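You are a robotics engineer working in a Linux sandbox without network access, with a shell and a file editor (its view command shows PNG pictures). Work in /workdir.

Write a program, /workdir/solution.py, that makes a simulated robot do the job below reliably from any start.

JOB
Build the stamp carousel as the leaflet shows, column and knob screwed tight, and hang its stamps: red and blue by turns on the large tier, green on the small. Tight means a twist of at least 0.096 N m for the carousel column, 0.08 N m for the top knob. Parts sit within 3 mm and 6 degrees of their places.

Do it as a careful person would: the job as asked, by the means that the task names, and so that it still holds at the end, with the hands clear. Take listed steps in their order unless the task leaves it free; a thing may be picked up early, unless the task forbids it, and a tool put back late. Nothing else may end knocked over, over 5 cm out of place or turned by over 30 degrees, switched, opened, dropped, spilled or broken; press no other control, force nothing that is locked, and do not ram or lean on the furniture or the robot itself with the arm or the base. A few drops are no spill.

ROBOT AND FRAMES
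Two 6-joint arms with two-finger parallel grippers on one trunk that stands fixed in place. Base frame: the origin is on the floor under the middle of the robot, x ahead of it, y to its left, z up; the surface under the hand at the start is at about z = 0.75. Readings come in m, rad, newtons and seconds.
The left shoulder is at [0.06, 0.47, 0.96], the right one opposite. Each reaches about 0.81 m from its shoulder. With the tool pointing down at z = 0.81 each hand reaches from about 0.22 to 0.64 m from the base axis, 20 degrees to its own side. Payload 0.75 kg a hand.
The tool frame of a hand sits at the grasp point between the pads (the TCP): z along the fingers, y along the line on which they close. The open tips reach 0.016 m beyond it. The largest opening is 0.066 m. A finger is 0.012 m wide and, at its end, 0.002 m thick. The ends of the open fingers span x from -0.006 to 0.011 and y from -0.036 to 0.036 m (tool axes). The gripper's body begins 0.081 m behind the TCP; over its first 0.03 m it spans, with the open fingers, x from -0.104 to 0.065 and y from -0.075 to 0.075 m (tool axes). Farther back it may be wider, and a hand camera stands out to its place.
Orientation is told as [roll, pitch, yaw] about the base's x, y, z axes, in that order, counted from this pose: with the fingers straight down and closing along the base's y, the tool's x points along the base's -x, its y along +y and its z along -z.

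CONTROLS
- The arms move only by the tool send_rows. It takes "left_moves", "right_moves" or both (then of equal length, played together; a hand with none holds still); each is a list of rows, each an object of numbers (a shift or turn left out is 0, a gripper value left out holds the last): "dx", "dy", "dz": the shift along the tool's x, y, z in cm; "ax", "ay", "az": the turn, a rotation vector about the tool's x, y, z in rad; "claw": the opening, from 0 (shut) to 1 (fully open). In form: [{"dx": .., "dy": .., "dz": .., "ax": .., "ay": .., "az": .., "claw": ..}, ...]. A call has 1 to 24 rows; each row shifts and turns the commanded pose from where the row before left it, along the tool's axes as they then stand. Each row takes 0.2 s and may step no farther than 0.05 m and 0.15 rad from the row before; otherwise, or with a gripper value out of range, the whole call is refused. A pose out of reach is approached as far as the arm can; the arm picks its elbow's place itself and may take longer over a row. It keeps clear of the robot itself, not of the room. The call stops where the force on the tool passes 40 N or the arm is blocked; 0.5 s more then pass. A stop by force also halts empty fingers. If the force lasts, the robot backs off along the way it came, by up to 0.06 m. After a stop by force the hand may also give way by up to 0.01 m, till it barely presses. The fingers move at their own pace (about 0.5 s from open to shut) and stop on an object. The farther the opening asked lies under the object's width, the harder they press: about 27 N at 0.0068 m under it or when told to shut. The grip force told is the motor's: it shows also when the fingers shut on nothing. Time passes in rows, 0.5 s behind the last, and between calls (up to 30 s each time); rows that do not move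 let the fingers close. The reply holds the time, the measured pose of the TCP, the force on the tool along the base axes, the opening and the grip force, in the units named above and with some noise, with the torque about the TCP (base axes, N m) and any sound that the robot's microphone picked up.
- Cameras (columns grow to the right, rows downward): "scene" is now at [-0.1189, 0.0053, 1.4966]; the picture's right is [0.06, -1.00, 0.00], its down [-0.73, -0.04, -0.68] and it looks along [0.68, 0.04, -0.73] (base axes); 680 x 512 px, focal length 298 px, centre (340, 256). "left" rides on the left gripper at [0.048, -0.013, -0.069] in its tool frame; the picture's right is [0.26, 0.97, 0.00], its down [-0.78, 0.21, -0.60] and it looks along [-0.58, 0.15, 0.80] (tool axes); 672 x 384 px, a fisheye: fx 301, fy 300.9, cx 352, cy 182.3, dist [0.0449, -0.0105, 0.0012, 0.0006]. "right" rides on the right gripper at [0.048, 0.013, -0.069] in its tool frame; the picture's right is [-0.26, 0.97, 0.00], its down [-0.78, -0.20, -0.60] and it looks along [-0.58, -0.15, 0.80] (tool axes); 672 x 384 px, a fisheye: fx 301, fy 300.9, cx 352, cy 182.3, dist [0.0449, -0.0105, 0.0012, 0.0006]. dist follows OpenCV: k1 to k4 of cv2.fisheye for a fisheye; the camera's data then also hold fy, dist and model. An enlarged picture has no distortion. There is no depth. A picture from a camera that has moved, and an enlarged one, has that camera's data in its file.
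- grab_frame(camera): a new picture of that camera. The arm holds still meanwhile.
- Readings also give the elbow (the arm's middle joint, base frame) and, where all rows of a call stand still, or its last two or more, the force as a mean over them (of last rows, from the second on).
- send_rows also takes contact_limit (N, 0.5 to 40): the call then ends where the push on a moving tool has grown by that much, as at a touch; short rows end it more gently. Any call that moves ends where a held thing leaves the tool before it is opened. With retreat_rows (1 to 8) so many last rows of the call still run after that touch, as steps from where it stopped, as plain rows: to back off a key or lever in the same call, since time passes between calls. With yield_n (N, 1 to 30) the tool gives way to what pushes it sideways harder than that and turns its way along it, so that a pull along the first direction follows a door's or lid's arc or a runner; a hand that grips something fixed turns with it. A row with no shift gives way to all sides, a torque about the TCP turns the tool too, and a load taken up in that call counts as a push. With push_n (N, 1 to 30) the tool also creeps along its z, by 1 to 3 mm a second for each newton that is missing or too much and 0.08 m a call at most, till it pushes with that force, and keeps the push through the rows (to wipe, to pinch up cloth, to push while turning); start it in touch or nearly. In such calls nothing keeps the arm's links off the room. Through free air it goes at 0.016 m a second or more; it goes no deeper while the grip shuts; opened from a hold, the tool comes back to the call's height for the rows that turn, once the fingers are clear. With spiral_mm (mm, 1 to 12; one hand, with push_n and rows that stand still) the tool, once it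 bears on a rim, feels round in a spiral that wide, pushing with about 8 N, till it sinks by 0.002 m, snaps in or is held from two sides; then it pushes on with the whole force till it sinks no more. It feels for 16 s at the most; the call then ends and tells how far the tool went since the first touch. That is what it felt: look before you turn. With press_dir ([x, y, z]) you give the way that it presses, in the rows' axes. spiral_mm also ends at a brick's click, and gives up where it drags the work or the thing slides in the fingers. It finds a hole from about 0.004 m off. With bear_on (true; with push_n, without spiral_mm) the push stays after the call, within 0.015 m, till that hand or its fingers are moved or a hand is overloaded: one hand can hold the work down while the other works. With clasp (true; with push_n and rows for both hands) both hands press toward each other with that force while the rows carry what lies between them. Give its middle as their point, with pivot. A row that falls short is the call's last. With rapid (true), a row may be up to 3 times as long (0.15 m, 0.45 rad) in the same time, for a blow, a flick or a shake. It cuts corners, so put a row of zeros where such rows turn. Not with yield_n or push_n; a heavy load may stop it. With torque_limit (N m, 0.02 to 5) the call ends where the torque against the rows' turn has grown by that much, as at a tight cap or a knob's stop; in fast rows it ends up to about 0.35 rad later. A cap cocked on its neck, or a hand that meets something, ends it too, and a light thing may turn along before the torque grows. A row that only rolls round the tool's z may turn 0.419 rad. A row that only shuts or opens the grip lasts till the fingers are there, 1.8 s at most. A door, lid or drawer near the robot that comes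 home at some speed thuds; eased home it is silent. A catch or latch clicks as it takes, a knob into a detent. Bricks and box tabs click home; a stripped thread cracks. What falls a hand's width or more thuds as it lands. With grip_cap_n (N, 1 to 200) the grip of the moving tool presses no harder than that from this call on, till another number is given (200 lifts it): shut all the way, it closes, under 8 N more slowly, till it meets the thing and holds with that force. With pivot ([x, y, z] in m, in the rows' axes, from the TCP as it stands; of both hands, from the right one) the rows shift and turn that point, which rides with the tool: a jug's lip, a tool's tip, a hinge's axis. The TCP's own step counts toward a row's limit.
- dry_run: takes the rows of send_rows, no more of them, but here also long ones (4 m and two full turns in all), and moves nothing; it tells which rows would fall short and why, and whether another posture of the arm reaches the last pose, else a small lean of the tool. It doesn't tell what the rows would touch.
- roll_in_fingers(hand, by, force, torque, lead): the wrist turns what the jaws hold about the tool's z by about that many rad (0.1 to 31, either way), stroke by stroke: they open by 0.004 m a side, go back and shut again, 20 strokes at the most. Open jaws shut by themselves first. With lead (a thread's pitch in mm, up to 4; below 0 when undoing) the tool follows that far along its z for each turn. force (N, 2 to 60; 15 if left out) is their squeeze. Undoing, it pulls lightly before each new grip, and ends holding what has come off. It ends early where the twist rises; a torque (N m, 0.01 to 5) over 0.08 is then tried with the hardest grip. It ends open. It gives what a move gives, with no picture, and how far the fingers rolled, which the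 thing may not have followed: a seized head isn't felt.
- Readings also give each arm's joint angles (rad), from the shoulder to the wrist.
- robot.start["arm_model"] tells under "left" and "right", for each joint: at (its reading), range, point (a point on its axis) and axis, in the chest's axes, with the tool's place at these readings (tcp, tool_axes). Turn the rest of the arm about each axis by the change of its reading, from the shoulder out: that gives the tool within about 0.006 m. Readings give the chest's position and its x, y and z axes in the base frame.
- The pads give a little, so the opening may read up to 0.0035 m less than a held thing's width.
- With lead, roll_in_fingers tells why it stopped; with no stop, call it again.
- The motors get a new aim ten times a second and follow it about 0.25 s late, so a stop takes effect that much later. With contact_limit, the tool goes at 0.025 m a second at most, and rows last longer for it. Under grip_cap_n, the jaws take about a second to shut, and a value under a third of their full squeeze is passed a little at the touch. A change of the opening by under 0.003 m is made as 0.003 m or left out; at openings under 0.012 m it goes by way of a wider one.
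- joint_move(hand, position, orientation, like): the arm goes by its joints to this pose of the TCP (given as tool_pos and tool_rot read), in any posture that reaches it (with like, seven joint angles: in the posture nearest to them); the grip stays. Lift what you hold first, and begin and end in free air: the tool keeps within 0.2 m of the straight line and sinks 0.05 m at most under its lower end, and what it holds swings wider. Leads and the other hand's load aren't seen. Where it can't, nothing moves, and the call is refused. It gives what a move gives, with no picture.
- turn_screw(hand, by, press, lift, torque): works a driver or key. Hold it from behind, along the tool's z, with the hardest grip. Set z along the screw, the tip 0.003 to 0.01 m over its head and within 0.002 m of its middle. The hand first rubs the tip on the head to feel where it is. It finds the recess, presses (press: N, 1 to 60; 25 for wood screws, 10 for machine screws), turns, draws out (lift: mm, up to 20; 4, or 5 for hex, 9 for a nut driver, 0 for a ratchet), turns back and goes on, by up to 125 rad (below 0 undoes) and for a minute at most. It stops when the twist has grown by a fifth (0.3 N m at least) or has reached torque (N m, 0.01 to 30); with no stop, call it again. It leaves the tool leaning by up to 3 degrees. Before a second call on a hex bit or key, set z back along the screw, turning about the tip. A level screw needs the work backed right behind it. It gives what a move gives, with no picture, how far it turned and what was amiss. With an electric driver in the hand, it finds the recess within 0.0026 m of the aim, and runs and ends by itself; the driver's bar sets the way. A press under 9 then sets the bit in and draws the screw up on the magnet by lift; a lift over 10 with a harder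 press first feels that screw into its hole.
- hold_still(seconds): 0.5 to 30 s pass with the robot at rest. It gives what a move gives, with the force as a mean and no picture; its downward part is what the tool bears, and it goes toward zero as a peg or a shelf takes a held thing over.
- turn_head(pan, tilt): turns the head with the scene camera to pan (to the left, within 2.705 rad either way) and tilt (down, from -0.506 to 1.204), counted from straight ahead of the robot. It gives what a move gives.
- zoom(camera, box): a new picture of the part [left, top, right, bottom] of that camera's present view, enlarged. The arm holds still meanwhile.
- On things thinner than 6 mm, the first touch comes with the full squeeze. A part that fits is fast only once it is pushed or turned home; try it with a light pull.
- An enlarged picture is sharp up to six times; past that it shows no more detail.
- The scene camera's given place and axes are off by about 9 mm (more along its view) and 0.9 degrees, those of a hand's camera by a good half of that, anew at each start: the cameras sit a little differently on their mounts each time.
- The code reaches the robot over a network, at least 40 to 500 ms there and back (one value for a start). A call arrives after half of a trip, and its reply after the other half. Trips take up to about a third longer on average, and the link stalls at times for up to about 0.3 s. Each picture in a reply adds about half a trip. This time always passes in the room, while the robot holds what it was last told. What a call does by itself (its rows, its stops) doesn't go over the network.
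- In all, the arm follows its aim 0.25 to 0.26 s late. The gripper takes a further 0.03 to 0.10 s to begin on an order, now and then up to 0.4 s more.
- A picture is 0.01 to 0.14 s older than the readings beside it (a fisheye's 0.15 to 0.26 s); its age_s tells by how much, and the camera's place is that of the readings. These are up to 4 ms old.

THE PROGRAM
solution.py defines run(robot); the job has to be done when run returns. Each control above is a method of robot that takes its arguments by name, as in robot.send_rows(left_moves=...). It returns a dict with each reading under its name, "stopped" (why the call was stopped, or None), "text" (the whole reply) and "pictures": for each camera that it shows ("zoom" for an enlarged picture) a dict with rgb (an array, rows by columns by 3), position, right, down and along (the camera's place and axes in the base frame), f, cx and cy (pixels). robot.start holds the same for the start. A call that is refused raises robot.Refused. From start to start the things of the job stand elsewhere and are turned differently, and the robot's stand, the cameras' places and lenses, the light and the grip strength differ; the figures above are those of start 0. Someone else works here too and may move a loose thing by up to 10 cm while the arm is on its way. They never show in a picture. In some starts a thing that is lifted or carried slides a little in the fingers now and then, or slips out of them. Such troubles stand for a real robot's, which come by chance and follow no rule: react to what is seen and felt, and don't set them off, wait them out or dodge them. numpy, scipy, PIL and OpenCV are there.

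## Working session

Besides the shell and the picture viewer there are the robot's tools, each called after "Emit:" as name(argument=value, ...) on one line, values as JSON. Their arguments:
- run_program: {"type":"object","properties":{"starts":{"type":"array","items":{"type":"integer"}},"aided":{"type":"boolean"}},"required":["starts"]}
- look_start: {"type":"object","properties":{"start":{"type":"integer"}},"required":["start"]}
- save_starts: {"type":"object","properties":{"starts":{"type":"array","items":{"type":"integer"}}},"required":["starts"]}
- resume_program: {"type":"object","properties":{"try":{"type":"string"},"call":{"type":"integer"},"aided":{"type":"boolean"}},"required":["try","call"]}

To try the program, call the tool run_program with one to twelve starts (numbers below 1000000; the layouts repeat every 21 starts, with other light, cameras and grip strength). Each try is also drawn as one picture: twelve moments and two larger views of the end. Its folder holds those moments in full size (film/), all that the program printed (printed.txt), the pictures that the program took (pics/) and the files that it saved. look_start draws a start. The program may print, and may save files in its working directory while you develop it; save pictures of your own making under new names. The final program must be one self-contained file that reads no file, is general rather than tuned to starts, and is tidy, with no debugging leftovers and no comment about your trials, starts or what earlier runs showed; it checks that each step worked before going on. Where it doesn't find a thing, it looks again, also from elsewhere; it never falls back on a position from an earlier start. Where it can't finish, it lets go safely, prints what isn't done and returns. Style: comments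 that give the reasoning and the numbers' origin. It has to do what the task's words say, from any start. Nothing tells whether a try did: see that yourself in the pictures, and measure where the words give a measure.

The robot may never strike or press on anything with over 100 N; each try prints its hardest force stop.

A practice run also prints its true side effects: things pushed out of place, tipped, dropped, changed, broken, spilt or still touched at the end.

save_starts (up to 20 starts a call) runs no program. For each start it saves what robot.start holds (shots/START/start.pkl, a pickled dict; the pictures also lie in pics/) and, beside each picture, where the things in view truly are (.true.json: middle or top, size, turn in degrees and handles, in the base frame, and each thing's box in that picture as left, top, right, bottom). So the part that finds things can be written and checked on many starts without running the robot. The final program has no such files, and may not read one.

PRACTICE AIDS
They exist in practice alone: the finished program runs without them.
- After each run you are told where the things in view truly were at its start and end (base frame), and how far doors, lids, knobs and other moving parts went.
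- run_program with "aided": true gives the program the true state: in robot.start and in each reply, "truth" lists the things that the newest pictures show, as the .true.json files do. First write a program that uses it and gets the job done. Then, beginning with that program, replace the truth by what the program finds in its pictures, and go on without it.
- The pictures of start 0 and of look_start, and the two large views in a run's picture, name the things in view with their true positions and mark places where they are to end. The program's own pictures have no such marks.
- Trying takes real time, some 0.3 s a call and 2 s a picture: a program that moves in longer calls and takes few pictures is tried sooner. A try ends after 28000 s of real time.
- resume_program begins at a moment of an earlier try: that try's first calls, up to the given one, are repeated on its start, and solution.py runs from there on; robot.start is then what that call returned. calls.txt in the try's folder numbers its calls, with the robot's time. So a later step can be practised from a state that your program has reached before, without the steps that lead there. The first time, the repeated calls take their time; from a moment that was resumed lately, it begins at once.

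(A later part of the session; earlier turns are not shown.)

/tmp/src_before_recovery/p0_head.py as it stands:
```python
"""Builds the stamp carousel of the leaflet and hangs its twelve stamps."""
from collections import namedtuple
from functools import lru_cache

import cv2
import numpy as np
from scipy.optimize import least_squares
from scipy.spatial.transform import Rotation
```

```bash
cd /workdir && cat src/p0_head.py src/p1_geometry.py src/p2_shapes.py src/p3_kinematics.py
```

```text
"""Builds the stamp carousel of the leaflet and hangs its twelve stamps."""
from collections import namedtuple
from contextlib import suppress
from functools import lru_cache

import cv2
import numpy as np
from scipy.optimize import least_squares
from scipy.spatial.transform import Rotation
# --------------------------------------------------------------------------------------
# Geometry. A pose is a 4 x 4 matrix. The world frame is the board's: origin on its top in
# the middle of the mat, x away from the robot, z up. Lengths are in metres.
# --------------------------------------------------------------------------------------
MM = 0.001
EX, EY, EZ = np.eye(3)
TOOL_DOWN = np.diag([-1.0, 1.0, -1.0])      # the tool's axes at roll = pitch = yaw = 0


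def norm(v):
    return np.linalg.norm(v, axis=-1)


def unit(v):
    return v / (norm(v)[..., None] + 1e-12)


def wrap(angle, period=2 * np.pi):
    return (angle + period / 2) % period - period / 2


def turn(rotvec):
    return Rotation.from_rotvec(rotvec).as_matrix()


def rotvec(R):
    return Rotation.from_matrix(R).as_rotvec()


def pose(R=None, t=(0, 0, 0)):
    R = np.eye(3) if R is None else R
    T = np.zeros(np.broadcast_shapes(R.shape[:-2], np.shape(t)[:-1]) + (4, 4))
    T[..., :3, :3], T[..., :3, 3], T[..., 3, 3] = R, t, 1
    return T


def inv(T):
    return np.linalg.inv(T)


def apply(T, points):
    """Points in another frame; a stack of poses gives a stack of them."""
    shift = T[:3, 3] if T.ndim == 2 else T[..., None, :3, 3]
    return points @ np.swapaxes(T[..., :3, :3], -1, -2) + shift


def shifted(T, by):
    return pose(T[..., :3, :3], T[..., :3, 3] + by)


def moved(T, twist, pivot=None):
    """T turned by twist[3:] about a point (its own origin by default), shifted by twist[:3]."""
    pivot = T[:3, 3] if pivot is None else pivot
    R = turn(twist[3:])
    return pose(R @ T[:3, :3], R @ (T[:3, 3] - pivot) + pivot + twist[:3])


def twist_between(A, B):
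    return np.r_[B[:3, 3] - A[:3, 3], rotvec(B[:3, :3] @ A[:3, :3].T)]


def blend(A, B, share):
    return moved(A, share * twist_between(A, B))


def heading(angle):
    return np.array([np.cos(angle), np.sin(angle), 0.0])


def bearing(v):
    return np.arctan2(v[1], v[0])


def tool_axes(yaw, lean):
    """Fingers down, then leant so that they point toward yaw. They close level, and with
    lean > 0 the hand camera is on the underside."""
    return turn(yaw * EZ) @ turn(-lean * EY) @ TOOL_DOWN


def swing(a, b):
    """The shortest rotation vector that takes the unit vector a to b."""
    axis = np.cross(a, b)
    return unit(axis) * np.arctan2(norm(axis), a @ b)


def spread(shifts=(), turns=()):
    """The freedoms of a fit: one column for each, as long as its standard deviation."""
    columns = [np.r_[s, 0, 0, 0] for s in shifts] + [np.r_[0, 0, 0, t] for t in turns]
    return np.array(columns, float).T


def line(a, b, step):
    """Points on a straight edge and their directions, as rows of six numbers."""
    a, b = np.array(a, float), np.array(b, float)
    n = max(1, int(round(norm(b - a) / step)))
    share = (np.arange(n) + 0.5)[:, None] / n
    return np.hstack([a + share * (b - a), np.tile(unit(b - a), (n, 1))])


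def circle(radius, z, step):
    n = max(8, int(2 * np.pi * radius / step))
    a = (np.arange(n) + 0.5) * 2 * np.pi / n
    c, s = np.cos(a), np.sin(a)
    return np.stack([radius * c, radius * s, 0 * a + z, -s, c, 0 * a], axis=1)


def carry(T, edges):
    """Rows of points and directions in another frame."""
    return np.hstack([apply(T, edges[:, :3]), edges[:, 3:6] @ T[:3, :3].T])


def box_distance(points, box):
    """From each point to a box given by two corners; below zero inside."""
    beyond = np.maximum(box[0] - points, points - box[1])
    return norm(np.maximum(beyond, 0)) + np.minimum(beyond.max(-1), 0)


def box_points(low, high, step):
    """Points on the faces of a box."""
    ticks = [np.linspace(a, b, int(np.ceil((b - a) / step)) + 1) for a, b in zip(low, high)]
    points = np.stack(np.meshgrid(*ticks), axis=-1).reshape(-1, 3)
    return points[((points == low) | (points == high)).any(1)]


class Rods:
    """A solid as a union of cylinders, for what it hides and for keeping clear of it."""

    def __init__(self, rows):
        rows = np.array(rows, float).reshape(-1, 7)         # one end, the other end, radius
        self.rows = rows
        self.start, self.radius = rows[:, :3], rows[:, 6]
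        self.length = norm(rows[:, 3:6] - self.start)
        self.axis = unit(rows[:, 3:6] - self.start)

    @staticmethod
    def join(solids):
        return Rods(np.vstack([np.zeros((0, 7))] + [s.rows for s in solids]))

    def at(self, T):
        return Rods(np.c_[apply(T, self.start), apply(T, self.rows[:, 3:6]), self.radius])

    def near(self, points, within):
        """Those cylinders that may come that close to the box round these points."""
        points = points.reshape(-1, 3)
        middles = self.start + self.axis * self.length[:, None] / 2
        gaps = box_distance(middles, (np.nanmin(points, 0), np.nanmax(points, 0)))
        return Rods(self.rows[gaps < self.length / 2 + self.radius + within])

    def corners(self, sides=8):
        """For each cylinder the corners of a prism in it."""
        across = unit(np.cross(self.axis, [0.36, 0.48, 0.8]))[:, None]
        angles = np.arange(sides)[:, None] * 2 * np.pi / sides
        ring = np.cos(angles) * across + np.sin(angles) * np.cross(self.axis[:, None], across)
        ring = ring * self.radius[:, None, None]
        return np.hstack([self.start[:, None] + ring, self.rows[:, None, 3:6] + ring])

    def spines(self, count):
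        """For each cylinder so many points along its axis."""
        return np.linspace(self.start, self.rows[:, 3:6], count, axis=1)

    def _split(self, points):
        offset = points[..., None, :] - self.start
        along = (offset * self.axis).sum(-1)
        return along, offset - along[..., None] * self.axis

    def distance(self, points):
        """From each point to the nearest cylinder; below zero inside."""
        if not len(self.rows):
            return np.ones(points.shape[:-1])
        along = points @ self.axis.T - (self.start * self.axis).sum(1)
        square = ((points ** 2).sum(-1)[..., None] - 2 * points @ self.start.T
                  + (self.start ** 2).sum(1))
        side = np.sqrt(np.maximum(square - along ** 2, 0)) - self.radius
        end = np.abs(along - self.length / 2) - self.length / 2
        outside = np.hypot(np.maximum(side, 0), np.maximum(end, 0))
        return (outside + np.minimum(np.maximum(side, end), 0)).min(-1)

    def hides(self, points, eye, margin):
        """Whether the line from each point to the eye meets a cylinder grown by margin."""
        z, across = self._split(points)
        eye_z, eye_across = self._split(eye)
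        dz, step = eye_z - z + 1e-12, eye_across - across
        a, b = (-margin - z) / dz, (self.length + margin - z) / dz
        first, last = np.maximum(np.minimum(a, b), 0), np.minimum(np.maximum(a, b), 1)
        nearest = np.clip(-(across * step).sum(-1) / ((step ** 2).sum(-1) + 1e-12), first, last)
        miss = norm(across + nearest[..., None] * step)
        return ((first < last) & (miss < self.radius + margin)).any(-1)


# --------------------------------------------------------------------------------------
# Shapes. Each tells the edges that an eye in its frame sees, as points with directions.
# All sizes are in mm and were measured in enlarged pictures of the kit and the hands.
# --------------------------------------------------------------------------------------
class Lathe:
    """A turned piece, from its profile of (radius, height), foot first."""

    def __init__(self, profile, bore=0.0, smooth=()):
        self.profile = np.array(profile, float) * MM
        self.bore = bore * MM                   # the radius of a hole that goes through
        self.smooth = smooth                    # corners that show only as an outline
        slabs = np.array([(0, 0, z0, 0, 0, z1, min(r0, r1), max(r0, r1)) for (r0, z0), (r1, z1)
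                          in zip(self.profile, self.profile[1:]) if z1 > z0])
        self.core = Rods(slabs[:, :7])
        self.solid = Rods(np.delete(slabs, 6, axis=1))

    def outline(self, eye, step):
        foot, top = self.profile[[0, -1], 1]
        corners = np.vstack([[0, foot], self.profile, [0, top]])
        normals = unit(np.diff(corners, axis=0)[:, ::-1] * [1, -1])
        out, side = np.hypot(eye[0], eye[1]) + 1e-9, bearing(eye)
        edges = []
        for i, (r, z) in enumerate(self.profile):
            rim = circle(r, z, step)
            ahead = rim[:, :2] @ eye[:2] / r - r
            lower, upper = (n[0] * ahead + n[1] * (eye[2] - z) > 0 for n in normals[i:i + 2])
            edges.append(rim[lower ^ upper if i in self.smooth else lower | upper])
        for (r0, z0), (r1, z1), (nr, nz) in zip(self.profile, self.profile[1:], normals[1:]):
            cos = (r0 + nz * (z0 - eye[2]) / nr) / out if nr > 0.05 else 2
            if abs(cos) < 1 and np.hypot(r1 - r0, z1 - z0) > step / 2:
                for way in (heading(side + np.arccos(cos)), heading(side - np.arccos(cos))):
                    edges.append(line(r0 * way + z0 * EZ, r1 * way + z1 * EZ, step))
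        if self.bore and not foot < eye[2] < top:
            edges.append(circle(self.bore, top if eye[2] > top else foot, step))
        return np.vstack(edges)


class Prism:
    """A polygon, counter-clockwise, drawn up from z = 0."""

    def __init__(self, polygon, height, core, solid):
        self.corners = np.c_[polygon, np.zeros(len(polygon))] * MM
        self.height = height * MM
        self.core, self.solid = Rods(np.array(core) * MM), Rods(np.array(solid) * MM)
        self.sides = np.roll(self.corners, -1, axis=0) - self.corners
        self.run = np.r_[0, np.cumsum(norm(self.sides))]

    def outline(self, eye, step):
        along = np.arange(step / 2, self.run[-1], step)
        side = np.searchsorted(self.run, along) - 1
        ways = unit(self.sides)
        foot = np.c_[self.corners[side] + (along - self.run[side])[:, None] * ways[side], ways[side]]
        # A side face counts as seen when it is wide enough to tell its two edges apart.
        facing = (unit(eye - self.corners) * np.cross(ways, EZ)).sum(1)
        shows = facing * self.height > step / 4
        edges = [foot[shows[side] | (eye[2] < 0)],
                 (foot + np.r_[self.height * EZ, 0, 0, 0])[shows[side] | (eye[2] > 0)]]
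        if self.height > 5 * MM:
            edges += [line(corner, corner + self.height * EZ, step)
                      for corner in self.corners[shows | np.roll(shows, 1)]]
        return np.vstack(edges)


class Lines:
    """Straight edges that always show."""
    core = solid = Rods([])

    def __init__(self, ends):
        self.ends = np.array(ends, float) * MM

    def outline(self, eye, step):
        return np.vstack([line(a, b, step) for a, b in self.ends])


class Placed:
    """A shape at a pose, as a piece of a larger one."""

    def __init__(self, shape, T):
        self.shape, self.pose = shape, T
        self.core, self.solid = shape.core.at(T), shape.solid.at(T)

    def outline(self, eye, step):
        return carry(self.pose, self.shape.outline(apply(inv(self.pose), eye), step))


class Shape:
    """Pieces that hide one another. It looks the same after a turn by period about its z."""

    def __init__(self, *pieces, period=0.0):
        self.pieces, self.period = pieces, period
        self.core = Rods.join([piece.core for piece in pieces])
        self.solid = Rods.join([piece.solid for piece in pieces])
        ends = np.vstack([np.zeros((1, 3)), self.solid.start, self.solid.rows[:, 3:6]])
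        self.height = ends[:, 2].max()
        self.radius = max([0, *(norm(self.solid.rows[:, 3:5]) + self.solid.radius)])

    @property
    def corners(self):
        """Points on its rims and edges."""
        return np.vstack([self.outline(eye, 2 * MM)[:, :3] for eye in (EX, -EX)])

    def outline(self, eye, step):
        edges = np.vstack([piece.outline(eye, step) for piece in self.pieces])
        return edges[~self.core.hides(edges[:, :3], eye, -0.1 * MM)]


def tier_shape(forks, seat, disc, height):
    """A hub on a plate with forks; a stamp hangs in each at the radius seat."""
    side = [(np.sqrt(disc ** 2 - 36) - seat, 6), (-15, 6), (-9, 10.5), (17, 10.5), (17, 7.7),
            (12.2, 5.5), (-2.3, 5.5), (-5, 2.3)]
    fork = [(seat + x, -y, 0) for x, y in side] + [(seat + x, y, 0) for x, y in side[::-1]]
    fork.append(disc * heading(np.pi / forks))
    bars = [(disc, 0, 1.5, seat - 5, 0, 1.5, 6), (seat - 15, -8, 2, seat + 17, -8, 2, 2.7),
            (seat - 15, 8, 2, seat + 17, 8, 2, 2.7)]
    turns = [pose(turn(EZ * 2 * np.pi * k / forks)) for k in range(forks)]
    middle = [(0, 0, 0, 0, 0, 3, disc)]
    plate = Prism(np.vstack([apply(T, np.array(fork))[:, :2] for T in turns]), 3,
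                  core=[(0, 0, 0, 0, 0, 3, disc - 1)],
                  solid=np.vstack([middle] + [Rods(bars).at(T).rows for T in turns]))
    hub = Lathe([(12, 3), (12, height - 1), (11, height)], bore=4.3, smooth=(1,))
    return Shape(plate, hub, period=2 * np.pi / forks)


def board_shape():
    """The board with the rail along its back, the mat, and the carousel's base on the mat."""
    front, rail, back, half = -125, 147.8, 156, 345
    ends = [[(x, -half, z), (x, half, z)]
            for x, z in ((front, 0), (rail, 0), (rail, 14.5), (back, 14.5))]
    ends += [[(front, y, 0), (rail, y, 0)] for y in (-half, half)]
    mat = [(75, 75, 1), (-75, 75, 1), (-75, -75, 1), (75, -75, 1)]
    return Shape(Lines(ends + list(zip(mat, mat[1:] + mat[:1]))),
                 Lathe([(62, 4.4), (61.3, 9.9), (46, 15.9)]))


def finger_shape(gap):
    """The edges of both fingers that the hand camera sees against the room (tool frame)."""
    edges = np.array([[(7.3, -0.2, 16), (13.2, 3.2, -15)], [(-2.5, -0.3, 16), (-20.6, 4.9, -35)],
                      [(7.4, 1.4, 16), (12.7, 14.3, -12)], [(7.3, -0.2, 16), (-2.5, -0.3, 16)]])
    edges[..., 1] += gap / MM / 2
    return Shape(Lines(np.vstack([edges, edges * [1, -1, 1]])))


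BOARD = board_shape()
BASE = Shape(Lathe([(62, 4.4), (61.3, 9.9), (46, 15.9), (17.7, 20), (14.6, 26.6), (3.9, 27),
                    (3.9, 33), (2.9, 35)], smooth=(3, 6)))
HEXAGON = Prism([12.7 * heading(k * np.pi / 3)[:2] for k in range(6)], 31,
                core=[(0, 0, 0, 0, 0, 31, 11)], solid=[(0, 0, -1, 0, 0, 32, 12.7)])
COLUMN = Shape(Placed(HEXAGON, pose(t=MM * EZ)),
               Lathe([(4, 33), (4, 140.3), (2.9, 140.8), (2.9, 147.3), (1.8, 149)], smooth=(2, 3)),
               period=np.pi / 3)
BUSH = Shape(Lathe([(9.7, 0), (9.7, 10)], bore=4.25))
SLEEVE = Shape(Lathe([(8, 0), (8, 50)], bore=4.3))
KNOB = Shape(Lathe([(3, 0), (8.1, 0), (8.1, 5.5), (14.8, 9.3), (14.8, 17.7), (13, 22)], smooth=(4,)))
STAMP = Shape(Lathe([(12.6, 1.4), (12.6, 13.3), (7.1, 13.3), (7.1, 14.5), (4.2, 19.4), (4.2, 47.9),
                     (10.6, 47.9), (10.6, 59.2), (9.9, 61.2), (6.8, 65.1), (2, 65.5)],
                    smooth=(3, 4, 7, 8, 9, 10)))
LARGE_TIER = tier_shape(forks=8, seat=70, disc=33, height=19)
SMALL_TIER = tier_shape(forks=4, seat=44, disc=21, height=17)

# A finger's cross-sections from its tip back: z, least and most x, and inner and outer y
# counted from the gap's edge.
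FINGER = np.array([(16, -3, 8, 0, 2), (-20, -16, 15, 3.5, 18), (-45, -25, 28, 4, 28),
                   (-81, -35, 28, 6, 28)]) * MM


def finger_corners(gap, sections=FINGER):
    """The corners of the two fingers in the tool frame: finger, section, corner, xyz."""
    z, x0, x1, y0, y1 = sections.T
    corners = np.array([(x0, y0, z), (x1, y0, z), (x1, y1, z), (x0, y1, z)]).transpose(2, 0, 1)
    corners = corners + gap / 2 * EY
    return np.array([corners, corners * [1, -1, 1]])


class Fingers:
    """The fingers of a hand at a pose, for what they hide from its camera."""
    LEVELS = np.r_[16.5:-30:-1, -30:-66:-3] * MM

    def __init__(self, tool, gap):
        self.inward, self.gap = inv(tool), gap
        self.sections = [np.interp(-self.LEVELS, -FINGER[:, 0], column) for column in FINGER.T[1:]]

    def hides(self, points, eye, margin):
        points, eye = apply(self.inward, points), apply(self.inward, eye)
        share = (self.LEVELS - eye[2]) / (points[:, 2:] - eye[2] + 1e-12)
        x, y = (eye[k] + share * (points[:, k, None] - eye[k]) for k in (0, 1))
        y = np.abs(y) - self.gap / 2
        x0, x1, y0, y1 = self.sections
        return ((share > 0) & (share < 1) & (x > x0 - margin) & (x < x1 + margin)
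                & (y > y0 - margin) & (y < y1 + margin)).any(1)


# --------------------------------------------------------------------------------------
# An arm's kinematics. Its six angles are counted here as: waist about the vertical, upper
# arm from the vertical, elbow bend, forearm roll, wrist pitch, hand roll.
# --------------------------------------------------------------------------------------
def about(axis, angle):
    """Rotations about y (1) or z (2) for an array of angles."""
    R = np.zeros(np.shape(angle) + (3, 3))
    i, j = (axis + 1) % 3, (axis + 2) % 3
    R[..., axis, axis] = 1
    R[..., i, i] = R[..., j, j] = np.cos(angle)
    R[..., j, i], R[..., i, j] = np.sin(angle), -np.sin(angle)
    return R


class Chain:
    """Lengths and limits come from the robot's own model; poses are in the base frame."""

    def __init__(self, model, chest):
        joints = [i for i, axis in enumerate(model["axis"]) if any(axis)]
        points = np.array(model["point"])[joints] + chest
        tool = pose(np.array(model["tool_axes"]).T, np.array(model["tcp"]) + chest)
        self.shoulder = points[1]
        self.lengths = norm(np.diff([points[1], points[2], points[4], tool[:3, 3]], axis=0))
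        now = self.angles(tool)
        sense = np.sign((self.links(now)[2] * np.array(model["axis"])[joints]).sum(1))
        travel = np.array(model["range"])[joints] - np.array(model["at"])[joints, None]
        self.limits = np.sort(now[:, None] + sense[:, None] * travel).T

    def links(self, q):
        """The tool's axes, the places of elbow, wrist and TCP, and the joints' axes."""
        q = np.moveaxis(q, -1, 0)
        waist = about(2, q[0])
        upper = waist @ about(1, q[1])
        fore = upper @ about(1, q[2]) @ about(2, q[3])
        hand = fore @ about(1, q[4]) @ about(2, q[5])
        ways = np.stack([upper[..., 2], fore[..., 2], hand[..., 2]], axis=-2)
        axes = np.stack([waist[..., 2], waist[..., 1], waist[..., 1],
                         fore[..., 2], fore[..., 1], hand[..., 2]], axis=-2)
        return hand, self.shoulder + np.cumsum(ways * self.lengths[:, None], axis=-2), axes

    def tool(self, q):
        hand, points, _ = self.links(q)
        return pose(hand, points[..., 2, :])

    def angles(self, T):
        """Elbow up and wrist pitched forward; not a number where the wrist is out of reach."""
        upper, fore, hand = self.lengths
        x, y, z = np.moveaxis(T[..., :3, 3] - hand * T[..., :3, 2] - self.shoulder, -1, 0)
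        cos = (x * x + y * y + z * z - upper ** 2 - fore ** 2) / (2 * upper * fore)
        bend = np.arccos(np.where(np.abs(cos) < 1, cos, np.nan))
        waist = np.arctan2(y, x)
        tip = (np.arctan2(np.hypot(x, y), z)
               - np.arctan2(fore * np.sin(bend), upper + fore * np.cos(bend)))
        W = np.swapaxes(about(2, waist) @ about(1, tip + bend), -1, -2) @ T[..., :3, :3]
        return np.stack([waist, tip, bend, np.arctan2(W[..., 1, 2], W[..., 0, 2]),
                         np.arccos(np.clip(W[..., 2, 2], -1, 1)),
                         np.arctan2(W[..., 2, 1], -W[..., 2, 0])], axis=-1)


class ArmModel:
    """Where hand and camera truly are in the world for given readings.

    The readings are off mainly because each joint's zero is. That, the place of the shoulder,
    the camera's seat on the hand, the give of shoulder and elbow under the arm's weight and the
    fingers' offset from the hand's axis are fitted to pictures of the board and the fingers."""

    # What each is expected to be off by, from the robot's data: 2 to 6 degrees at the hand,
    # 9 mm and 0.9 degrees for the scene camera that placed the board, half that for this one.
    EXPECTED = np.r_[[0.035] * 6, [0.012] * 3, [0.016] * 3, [0.006] * 3, [0.008] * 3, [0.015] * 2,
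                     [0.001] * 3]
    TIPS = np.array([2.5, 0, 16]) * MM

    def __init__(self, chain, base, mount):
        self.chain, self.base, self.told_mount = chain, base, mount
        self.errors = np.zeros(len(self.EXPECTED))
        self.sightings, self.tips_seen = [], []

    def _offsets(self, q, errors):
        forearm = self.chain.lengths[1] * np.sin(q[..., 1] + q[..., 2])
        whole = forearm + self.chain.lengths[0] * np.sin(q[..., 1])
        give = np.zeros_like(q)
        give[..., 1], give[..., 2] = whole * errors[18], forearm * errors[19]
        return errors[:6] + give

    def _stand(self, errors):
        return self.base @ moved(np.eye(4), errors[6:12], self.chain.shoulder)

    def mount(self, errors=None):
        return moved(self.told_mount, (self.errors if errors is None else errors)[12:18])

    def tool(self, q, errors=None):
        errors = self.errors if errors is None else errors
        hand = self.chain.tool(q + self._offsets(q, errors))
        return self._stand(errors) @ hand @ pose(t=errors[20:])

    def camera(self, q, errors=None):
        return self.tool(q, errors) @ self.mount(errors)

    def joints(self, q):
        """The places of elbow, wrist and TCP."""
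        points = self.chain.links(q + self._offsets(q, self.errors))[1]
        return apply(self._stand(self.errors), points)

    def angles(self, T):
        """The readings at which the tool truly is at T."""
        true = self.chain.angles(inv(self._stand(self.errors)) @ T @ pose(t=-self.errors[20:]))
        return true - self._offsets(true - self.errors[:6], self.errors)

    def ease(self, q):
        """How far these readings are from a joint's end, a straight elbow or a straight wrist
        (rad); below zero, the arm can't be steered there."""
        low, high = self.chain.limits
        low = np.maximum(low + 0.08, [-np.pi, -np.pi, 0.2, -2.0, 0.3, -np.pi])
        high = np.minimum(high - 0.06, [np.pi, np.pi, np.pi, 2.0, np.pi, np.pi])
        return np.nan_to_num(np.minimum(q - low, high - q).min(-1), nan=-1)

    def _misses(self, scaled):
        errors = scaled * self.EXPECTED
        misses = [weight @ twist_between(self.camera(q, errors), seen)
                  for q, seen, weight in self.sightings]
        tips = apply(inv(self.mount(errors)), self.TIPS) - np.median(self.tips_seen, axis=0)
        return np.concatenate(misses + [tips / (0.1 * MM), scaled])

    def fit(self):
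        """Refits the errors, and tells by how many deviations each sighting is missed."""
        scaled = self.errors / self.EXPECTED
        for scale in (20, 3):
            scaled = least_squares(self._misses, scaled, loss="soft_l1", f_scale=scale).x
        self.errors = scaled * self.EXPECTED
        return norm(self._misses(scaled)[:6 * len(self.sightings)].reshape(-1, 6)) / np.sqrt(6)
```

```bash
cd /workdir && cat src/p4_vision.py src/p5_parts.py
```

```text
# --------------------------------------------------------------------------------------
# Vision. Nothing is told by brightness alone, for the light varies: a shape's outline is
# laid on the picture's edges, first by trying many poses, then by least squares.
# --------------------------------------------------------------------------------------
OPPONENT = np.array([[0.33, 0.34, 0.33], [1, -1, 0], [0.5, 0.5, -1]], np.float32)
FAINT = 0.025           # an edge's step in log brightness per pixel that counts half
# The share of an outline that meets edges. Where a part is, that is 0.6 to 0.95. Where it isn't,
# it is under 0.4, though the best of a search over the whole table may reach 0.7.
SEEN, SURE = 0.48, 0.73
Fit = namedtuple("Fit", "pose score weakest seen information")


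def told_camera(picture):
    """The camera's pose as the robot tells it, in the base frame."""
    axes = np.array([picture["right"], picture["down"], picture["along"]]).T
    return pose(Rotation.from_matrix(axes).as_matrix(), picture["position"])


class View:
    """A picture and the pose of its camera (x right, y down, z along)."""

    def __init__(self, picture, camera):
        self.camera, self.rgb = camera, np.asarray(picture["rgb"])
        self.focal = np.array([picture["f"], picture.get("fy", picture["f"])])
        self.centre = np.array([picture["cx"], picture["cy"]]) - 0.5
        self.bend = picture["dist"] if picture.get("model") == "fisheye" else None
        self.size = np.array(self.rgb.shape[1::-1])
        self.covered = np.zeros(self.rgb.shape[:2], np.uint8)
        self.fingers = self.screens = Rods([])  # known things that hide what is behind them
        self._tones, self._grain = {}, {}

    @property
    def eye(self):
        return self.camera[:3, 3]

    def pixels(self, points):
        local = (points - self.eye) @ self.camera[:3, :3]
        if self.bend is None:
            scale = 1 / np.maximum(local[..., 2], 1e-3)
        else:
            out = np.hypot(local[..., 0], local[..., 1]) + 1e-12
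            angle = np.arctan2(out, local[..., 2])
            scale = angle * np.polyval([*self.bend[::-1], 1], angle ** 2) / out
        return local[..., :2] * scale[..., None] * self.focal + self.centre

    def pixel_size(self, point):
        return norm(point - self.eye) / self.focal[0]

    def _cells(self, pixels):
        cells = np.clip(pixels + 0.5, 0, self.size - 1).astype(int)
        return cells[..., 1], cells[..., 0]

    def frames(self, pixels):
        """Whether these pixels lie in the picture and not on something that covers it."""
        inside = ((pixels > 3) & (pixels < self.size - 4)).all(-1)
        return inside & (self.covered[self._cells(pixels)] == 0)

    def hidden(self, points):
        return (self.fingers.hides(points, self.eye, 0.4 * MM)
                | self.screens.hides(points, self.eye, 0.4 * MM))

    def sees(self, points):
        return self.frames(self.pixels(points)) & ~self.hidden(points)

    def colour(self, points):
        """Red against green and yellow against blue where these points appear."""
        return self.tones(2)[self._cells(self.pixels(points))][..., 1:]

    def cover(self, bodies, margin):
        """Leaves out what convex bodies, each given by its corners, fill in the picture."""
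        mask = np.zeros_like(self.covered)
        for corners in np.clip(self.pixels(bodies), -20000, 20000).round().astype(np.int32):
            cv2.fillConvexPoly(mask, cv2.convexHull(corners), 1)
        self.covered |= cv2.dilate(mask, np.ones((2 * margin + 1,) * 2))

    def discount(self, shape, T):
        """Leaves out the edges of a known thing, so that they can't pass for another's."""
        mask = np.zeros_like(self.covered)
        mask[self._cells(self.trace(shape, T, 1)[1])] = 1
        self.covered |= cv2.dilate(mask, np.ones((5, 5)))

    def tones(self, scale):
        """Log brightness, red against green and yellow against blue, blurred to a scale."""
        if scale not in self._tones:
            sharp = np.log(self.rgb.astype(np.float32) + 40) @ OPPONENT.T
            self._tones[scale] = cv2.GaussianBlur(sharp, (0, 0), 0.9 * scale)
        return self._tones[scale]

    def support(self, pixels, normals, scale):
        """From 0 to 1: how clearly an edge with that normal passes through each pixel."""
        if scale not in self._grain:
            gx, gy = (cv2.Sobel(self.tones(scale), -1, *way) * scale / 8 for way in ((1, 0), (0, 1)))
            xx, yy, xy = (gx * gx).sum(2), (gy * gy).sum(2), (gx * gy).sum(2)
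            total = xx + yy + FAINT ** 2
            self._grain[scale] = (xx - yy) / total, 2 * xy / total
        cells = self._cells(pixels)
        straight, slant = (part[cells] for part in self._grain[scale])
        nx, ny = normals.T
        return np.maximum(straight * (nx * nx - ny * ny) + slant * 2 * nx * ny, 0)

    def edges(self, pixels, normals, scale, reach):
        """All edges within reach along each normal: their offsets and their weights."""
        offsets = np.arange(-reach - 1, reach + 1.01, 0.5) * scale
        profile = 0
        for aside in np.array([-1.5, 0, 1.5]) * scale:
            grid = (pixels + aside * normals[:, ::-1] * [1, -1])[:, None]
            grid = (grid + offsets[:, None] * normals[:, None]).astype(np.float32)
            profile = profile + cv2.remap(self.tones(scale), grid, None, cv2.INTER_CUBIC,
                                          borderMode=cv2.BORDER_REPLICATE) / 3
        slope = norm(profile[:, 2:] - profile[:, :-2])
        before, here, after = slope[:, :-2], slope[:, 1:-1], slope[:, 2:]
        peak = np.where((here > before) & (here >= after), here, 0)
        between = 0.25 * scale * (before - after) / np.minimum(before - 2 * here + after, -1e-9)
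        return offsets[2:-2] + between * (peak > 0), peak ** 2 / (peak ** 2 + FAINT ** 2)

    def trace(self, shape, T, spacing):
        """The outline of a shape at T: its points, their pixels and its normals there."""
        step = spacing * self.pixel_size(apply(T, shape.height / 2 * EZ))
        edges = carry(T, shape.outline(apply(inv(T), self.eye), step))
        pixels = self.pixels(edges[:, :3])
        ways = unit(self.pixels(edges[:, :3] + 1e-5 * edges[:, 3:]) - pixels)
        return edges[:, :3], pixels, ways[:, ::-1] * [1, -1]


def scan(shape, T, view, twists, grain, pivot=None):
    """The edge support of a shape at each of many twists away from T, which are about grain
    apart. The outline is worked out once, so the twists have to be moderate."""
    scale = 2 ** int(np.clip(np.round(np.log2(0.6 * grain / view.pixel_size(T[:3, 3]))), 0, 3))
    points, _, normals = view.trace(shape, T, 3 * scale)
    chosen = np.flatnonzero(~view.hidden(points))
    chosen = chosen[::len(chosen) // 200 + 1]
    points, normals = points[chosen], normals[chosen]
    if twists[:, 3:].any():
        pivot = T[:3, 3] if pivot is None else pivot
        points = (points - pivot) @ turn(-twists[:, 3:]) + pivot
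    pixels = view.pixels(points + twists[:, None, :3])
    seen = view.frames(pixels)
    # What is out of sight neither helps nor harms, as long as half is in sight.
    enough = np.maximum(seen.sum(1), len(normals) / 2 + 1)
    return (view.support(pixels, normals, scale) * seen).sum(1) / enough


def peaks(scores, places, apart, count):
    """The indices of the best scores whose places differ by more than apart."""
    scores, found = scores.copy(), []
    while len(found) < count and scores.max() > 0:
        found.append(scores.argmax())
        scores[norm(places - places[found[-1]]) <= apart] = 0
    return found


def align(shape, T, views, freedom, slack, pivot=None):
    """Fits a shape's pose to the edges in the views, starting within slack (m) of the truth.
    Every point may take any edge near it, and the tolerance shrinks step by step, so that
    clutter and shadows drop out. The score is the share of the seen outline that met an edge."""
    pivot = apply(T, shape.height / 2 * EZ) if pivot is None else pivot
    x = np.zeros(freedom.shape[1])
    for share in (1, 0.4, 0.15, 0):
        twist = freedom @ x
        now = moved(T, twist, pivot)
        slopes, offsets, weights, reaches, ways, whole = [], [], [], [], [], []
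        for view in views:
            reach = max(share * slack / view.pixel_size(now[:3, 3]), 2.0)
            scale = 2 ** int(np.clip(np.ceil(np.log2(reach / 8)), 0, 3))
            points, pixels, normals = view.trace(shape, now, 3 * scale)
            seen = np.flatnonzero(view.sees(points))
            every = len(seen) // 700 + 1
            seen = seen[::every]
            whole.append(len(points) / every)
            if len(seen):
                points, pixels, normals = points[seen], pixels[seen], normals[seen]
                nudged = view.pixels(points[:, None] + 1e-5 * np.eye(3)) - pixels[:, None]
                pull = (nudged * normals[:, None]).sum(-1) / 1e-5
                slopes.append(np.c_[pull, np.cross(points - pivot - twist[:3], pull)] @ freedom)
                offset, weight = view.edges(pixels, normals, scale, 8)
                offsets.append(offset)
                weights.append(weight * (np.abs(offset) < reach + 1))
                reaches.append(np.full(len(seen), reach))
                ways.append(normals)
        if not slopes:
            return Fit(T, 0.0, 0.0, 0.0, None)
        slopes, offsets, weights, reaches = map(np.concatenate, (slopes, offsets, weights, reaches))
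        rows, change = np.arange(len(slopes)), np.zeros_like(x)
        for narrowing in np.geomspace(0.7, 0.2, 7):
            width = np.maximum(narrowing * reaches, 0.6)
            miss = offsets - (slopes @ change)[:, None]
            trust = weights / (1 + (miss / width[:, None]) ** 2) ** 2
            best = trust.argmax(1)
            # Neighbouring points err alike, so four of them count as one measurement.
            weighted = slopes.T * trust[rows, best] / (4 * width ** 2)
            information = weighted @ slopes + np.eye(len(x))
            change = np.linalg.solve(information, weighted @ offsets[rows, best] - x)
        x = x + change
    met = (weights / (1 + (miss / 1.2) ** 4)).max(1)
    facing = np.array([np.vstack(ways) @ heading(k * np.pi / 12)[:2] for k in range(12)]) ** 4
    weakest = (facing @ met / (facing.sum(1) + 1)).min()
    return Fit(moved(T, freedom @ x, pivot), met.mean(), weakest, len(met) / max(whole), information)


def grid(*axes):
    """All twists that combine one entry of each axis; an axis is (twist, step, steps a side)."""
    twists = np.zeros((1, 6))
    for way, step, count in axes:
        ticks = np.arange(-count, count + 1)[:, None] * step * np.asarray(way)
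        twists = (twists[:, None] + ticks).reshape(-1, 6)
    return twists


SHIFT_X, SHIFT_Y, SHIFT_Z, TURN_X, TURN_Y, TURN_Z = np.eye(6)


def locate(shape, T, view, freedom, pivot):
    """Fits a shape that may be anywhere within 2.5 deviations of each freedom."""
    arms = view.trace(shape, T, 6)[0] - pivot
    spans = np.array([norm(way[:3] + np.cross(way[3:], arms)).max() for way in freedom.T])
    grain = 1.5 * MM
    while np.prod(2 * (2.5 * spans // grain) + 1) > 5000:
        grain *= 1.15
    counts = (2.5 * spans // grain).astype(int)
    twists = grid(*zip(freedom.T, grain / spans, counts))
    support = scan(shape, T, view, twists, grain, pivot)
    starts = twists[peaks(support, twists @ np.linalg.pinv(freedom).T * spans, 2 * grain, 4)]
    return max((align(shape, moved(T, twist, pivot), [view], freedom, 1.3 * grain, pivot + twist[:3])
                for twist in [np.zeros(6), *starts]), key=merit)


def merit(fit):
    """A fit's score, cut down where less than 70 % of the outline was in sight."""
    return fit.score * min(1.0, fit.seen / 0.7)


# --------------------------------------------------------------------------------------
# The loose parts, and how to find them on the board or on the table round it.
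# --------------------------------------------------------------------------------------
BOARD_BOX = np.array([(-125, -345, -12), (156, 345, 0)]) * MM
# The squares that are searched: the board and the table before and beside it.
CELLS = np.array([(x, y, 0) for x in range(-125, 176, 60) for y in range(-530, 431, 60)
                  if x < 150 or abs(y) > 340]) * MM
RESTING = spread([EX * 4 * MM, EY * 4 * MM], [EZ * 0.15])


def ground(points):
    """The height of the board or table under these points."""
    low, high = BOARD_BOX
    on_board = ((points[..., :2] > low[:2]) & (points[..., :2] < high[:2])).all(-1)
    return np.where(on_board, 0.0, low[2])


class Kind:
    """A sort of part, of which the leaflet lists so many. It is gripped at the height grip, where
    it is width wide, best with the tool leaning by lean. On its side, its middle lies at the
    height lying, and its top end droops by an angle."""

    def __init__(self, name, count, shape, grip, width, lean=0.0, tilts=(), hue=None, twin_ends=False):
        self.name, self.count, self.shape = name, count, shape
        self.hue, self.twin_ends = hue, twin_ends
        self.grip, self.width, self.lean = grip * MM, width * MM, lean
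        self.middle = shape.height / 2 * EZ
        self.rests = [np.eye(4)]
        for tilt in np.radians(tilts):
            T = pose(turn(tilt * EY)) @ pose(t=-self.middle)
            self.rests.append(shifted(T, -apply(T, shape.corners)[:, 2].min() * EZ))

    def trials(self, rest):
        """How finely to try its place, and the turns about the vertical to try it at."""
        upright = abs(rest[2, 2]) > 0.9
        period = self.shape.period if upright else np.pi * (1 if self.twin_ends else 2)
        arm = max(self.shape.radius, 0 if upright else self.shape.height / 2)
        grain = (5 if arm > 0.05 else 2.5) * MM
        return grain, np.linspace(0, period, int(period * arm / grain / 1.6) + 1, endpoint=False)

    def painted(self, view, points):
        """Whether the view shows this kind's colour at these points, within 32 degrees of hue."""
        if self.hue is None:
            return np.ones(len(points), bool)
        colour = view.colour(points)
        return colour @ heading(self.hue)[:2] > np.maximum(0.85 * norm(colour), 0.2)

    def colours(self, view, T):
        """Whether a part at T shows its colour near its grip, but for a highlight on it."""
        spots = apply(T, self.grip * EZ) + np.vstack([np.eye(3), -np.eye(3)]) * 6 * MM
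        return self.painted(view, spots).mean() > 0.3


def stamp_kind(name, hue):
    return Kind(name + " stamp", 4, STAMP, 55.5, 21.2, lean=0.6, tilts=[92.3], hue=np.radians(hue))


KINDS = {kind.name: kind for kind in (
    Kind("large tier", 1, LARGE_TIER, 12, 24),
    Kind("small tier", 1, SMALL_TIER, 11, 24),
    Kind("column", 1, COLUMN, 75, 8, tilts=[93.8]),
    stamp_kind("red", 25), stamp_kind("blue", 245), stamp_kind("green", 165),
    Kind("knob", 1, KNOB, 15, 29.6, tilts=[90, 54.5, 180]),
    Kind("bush", 2, BUSH, 7.5, 20, tilts=[90], twin_ends=True),
    Kind("sleeve", 1, SLEEVE, 36, 16, tilts=[90], twin_ends=True))}


def clearest(views, point):
    """The view that has the point nearest its middle."""
    return min(views, key=lambda view: np.abs(view.pixels(point) / view.size - 0.5).max())


def search(kind, rest, views, cells, count):
    """Fits of a part that rests in squares of 6 cm round these points, the best first."""
    grain, turns = kind.trials(rest)
    square = grid((SHIFT_X, grain, round(0.03 / grain)), (SHIFT_Y, grain, round(0.03 / grain)))
    scores, poses = [], []
    for middle in cells:
        view = clearest(views, middle)
        square[:, 2] = ground(middle + square[:, :3])
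        for angle in turns:
            T = pose(turn(angle * EZ), middle) @ rest
            shifts = square[kind.painted(view, apply(T, kind.grip * EZ) + square[:, :3])]
            if len(shifts):
                support = scan(kind.shape, T, view, shifts, grain)
                for k in peaks(support, shifts[:, :2], 0.012, 2):
                    scores.append(support[k])
                    poses.append(shifted(T, shifts[k, :3]))
    if not scores:
        return []
    places = apply(np.array(poses), kind.middle[None])[:, 0]
    fits = [align(kind.shape, poses[k], [clearest(views, places[k])], RESTING, 1.2 * grain)
            for k in peaks(np.array(scores), places, 0.008, count)]
    return sorted(fits, key=merit, reverse=True)
```

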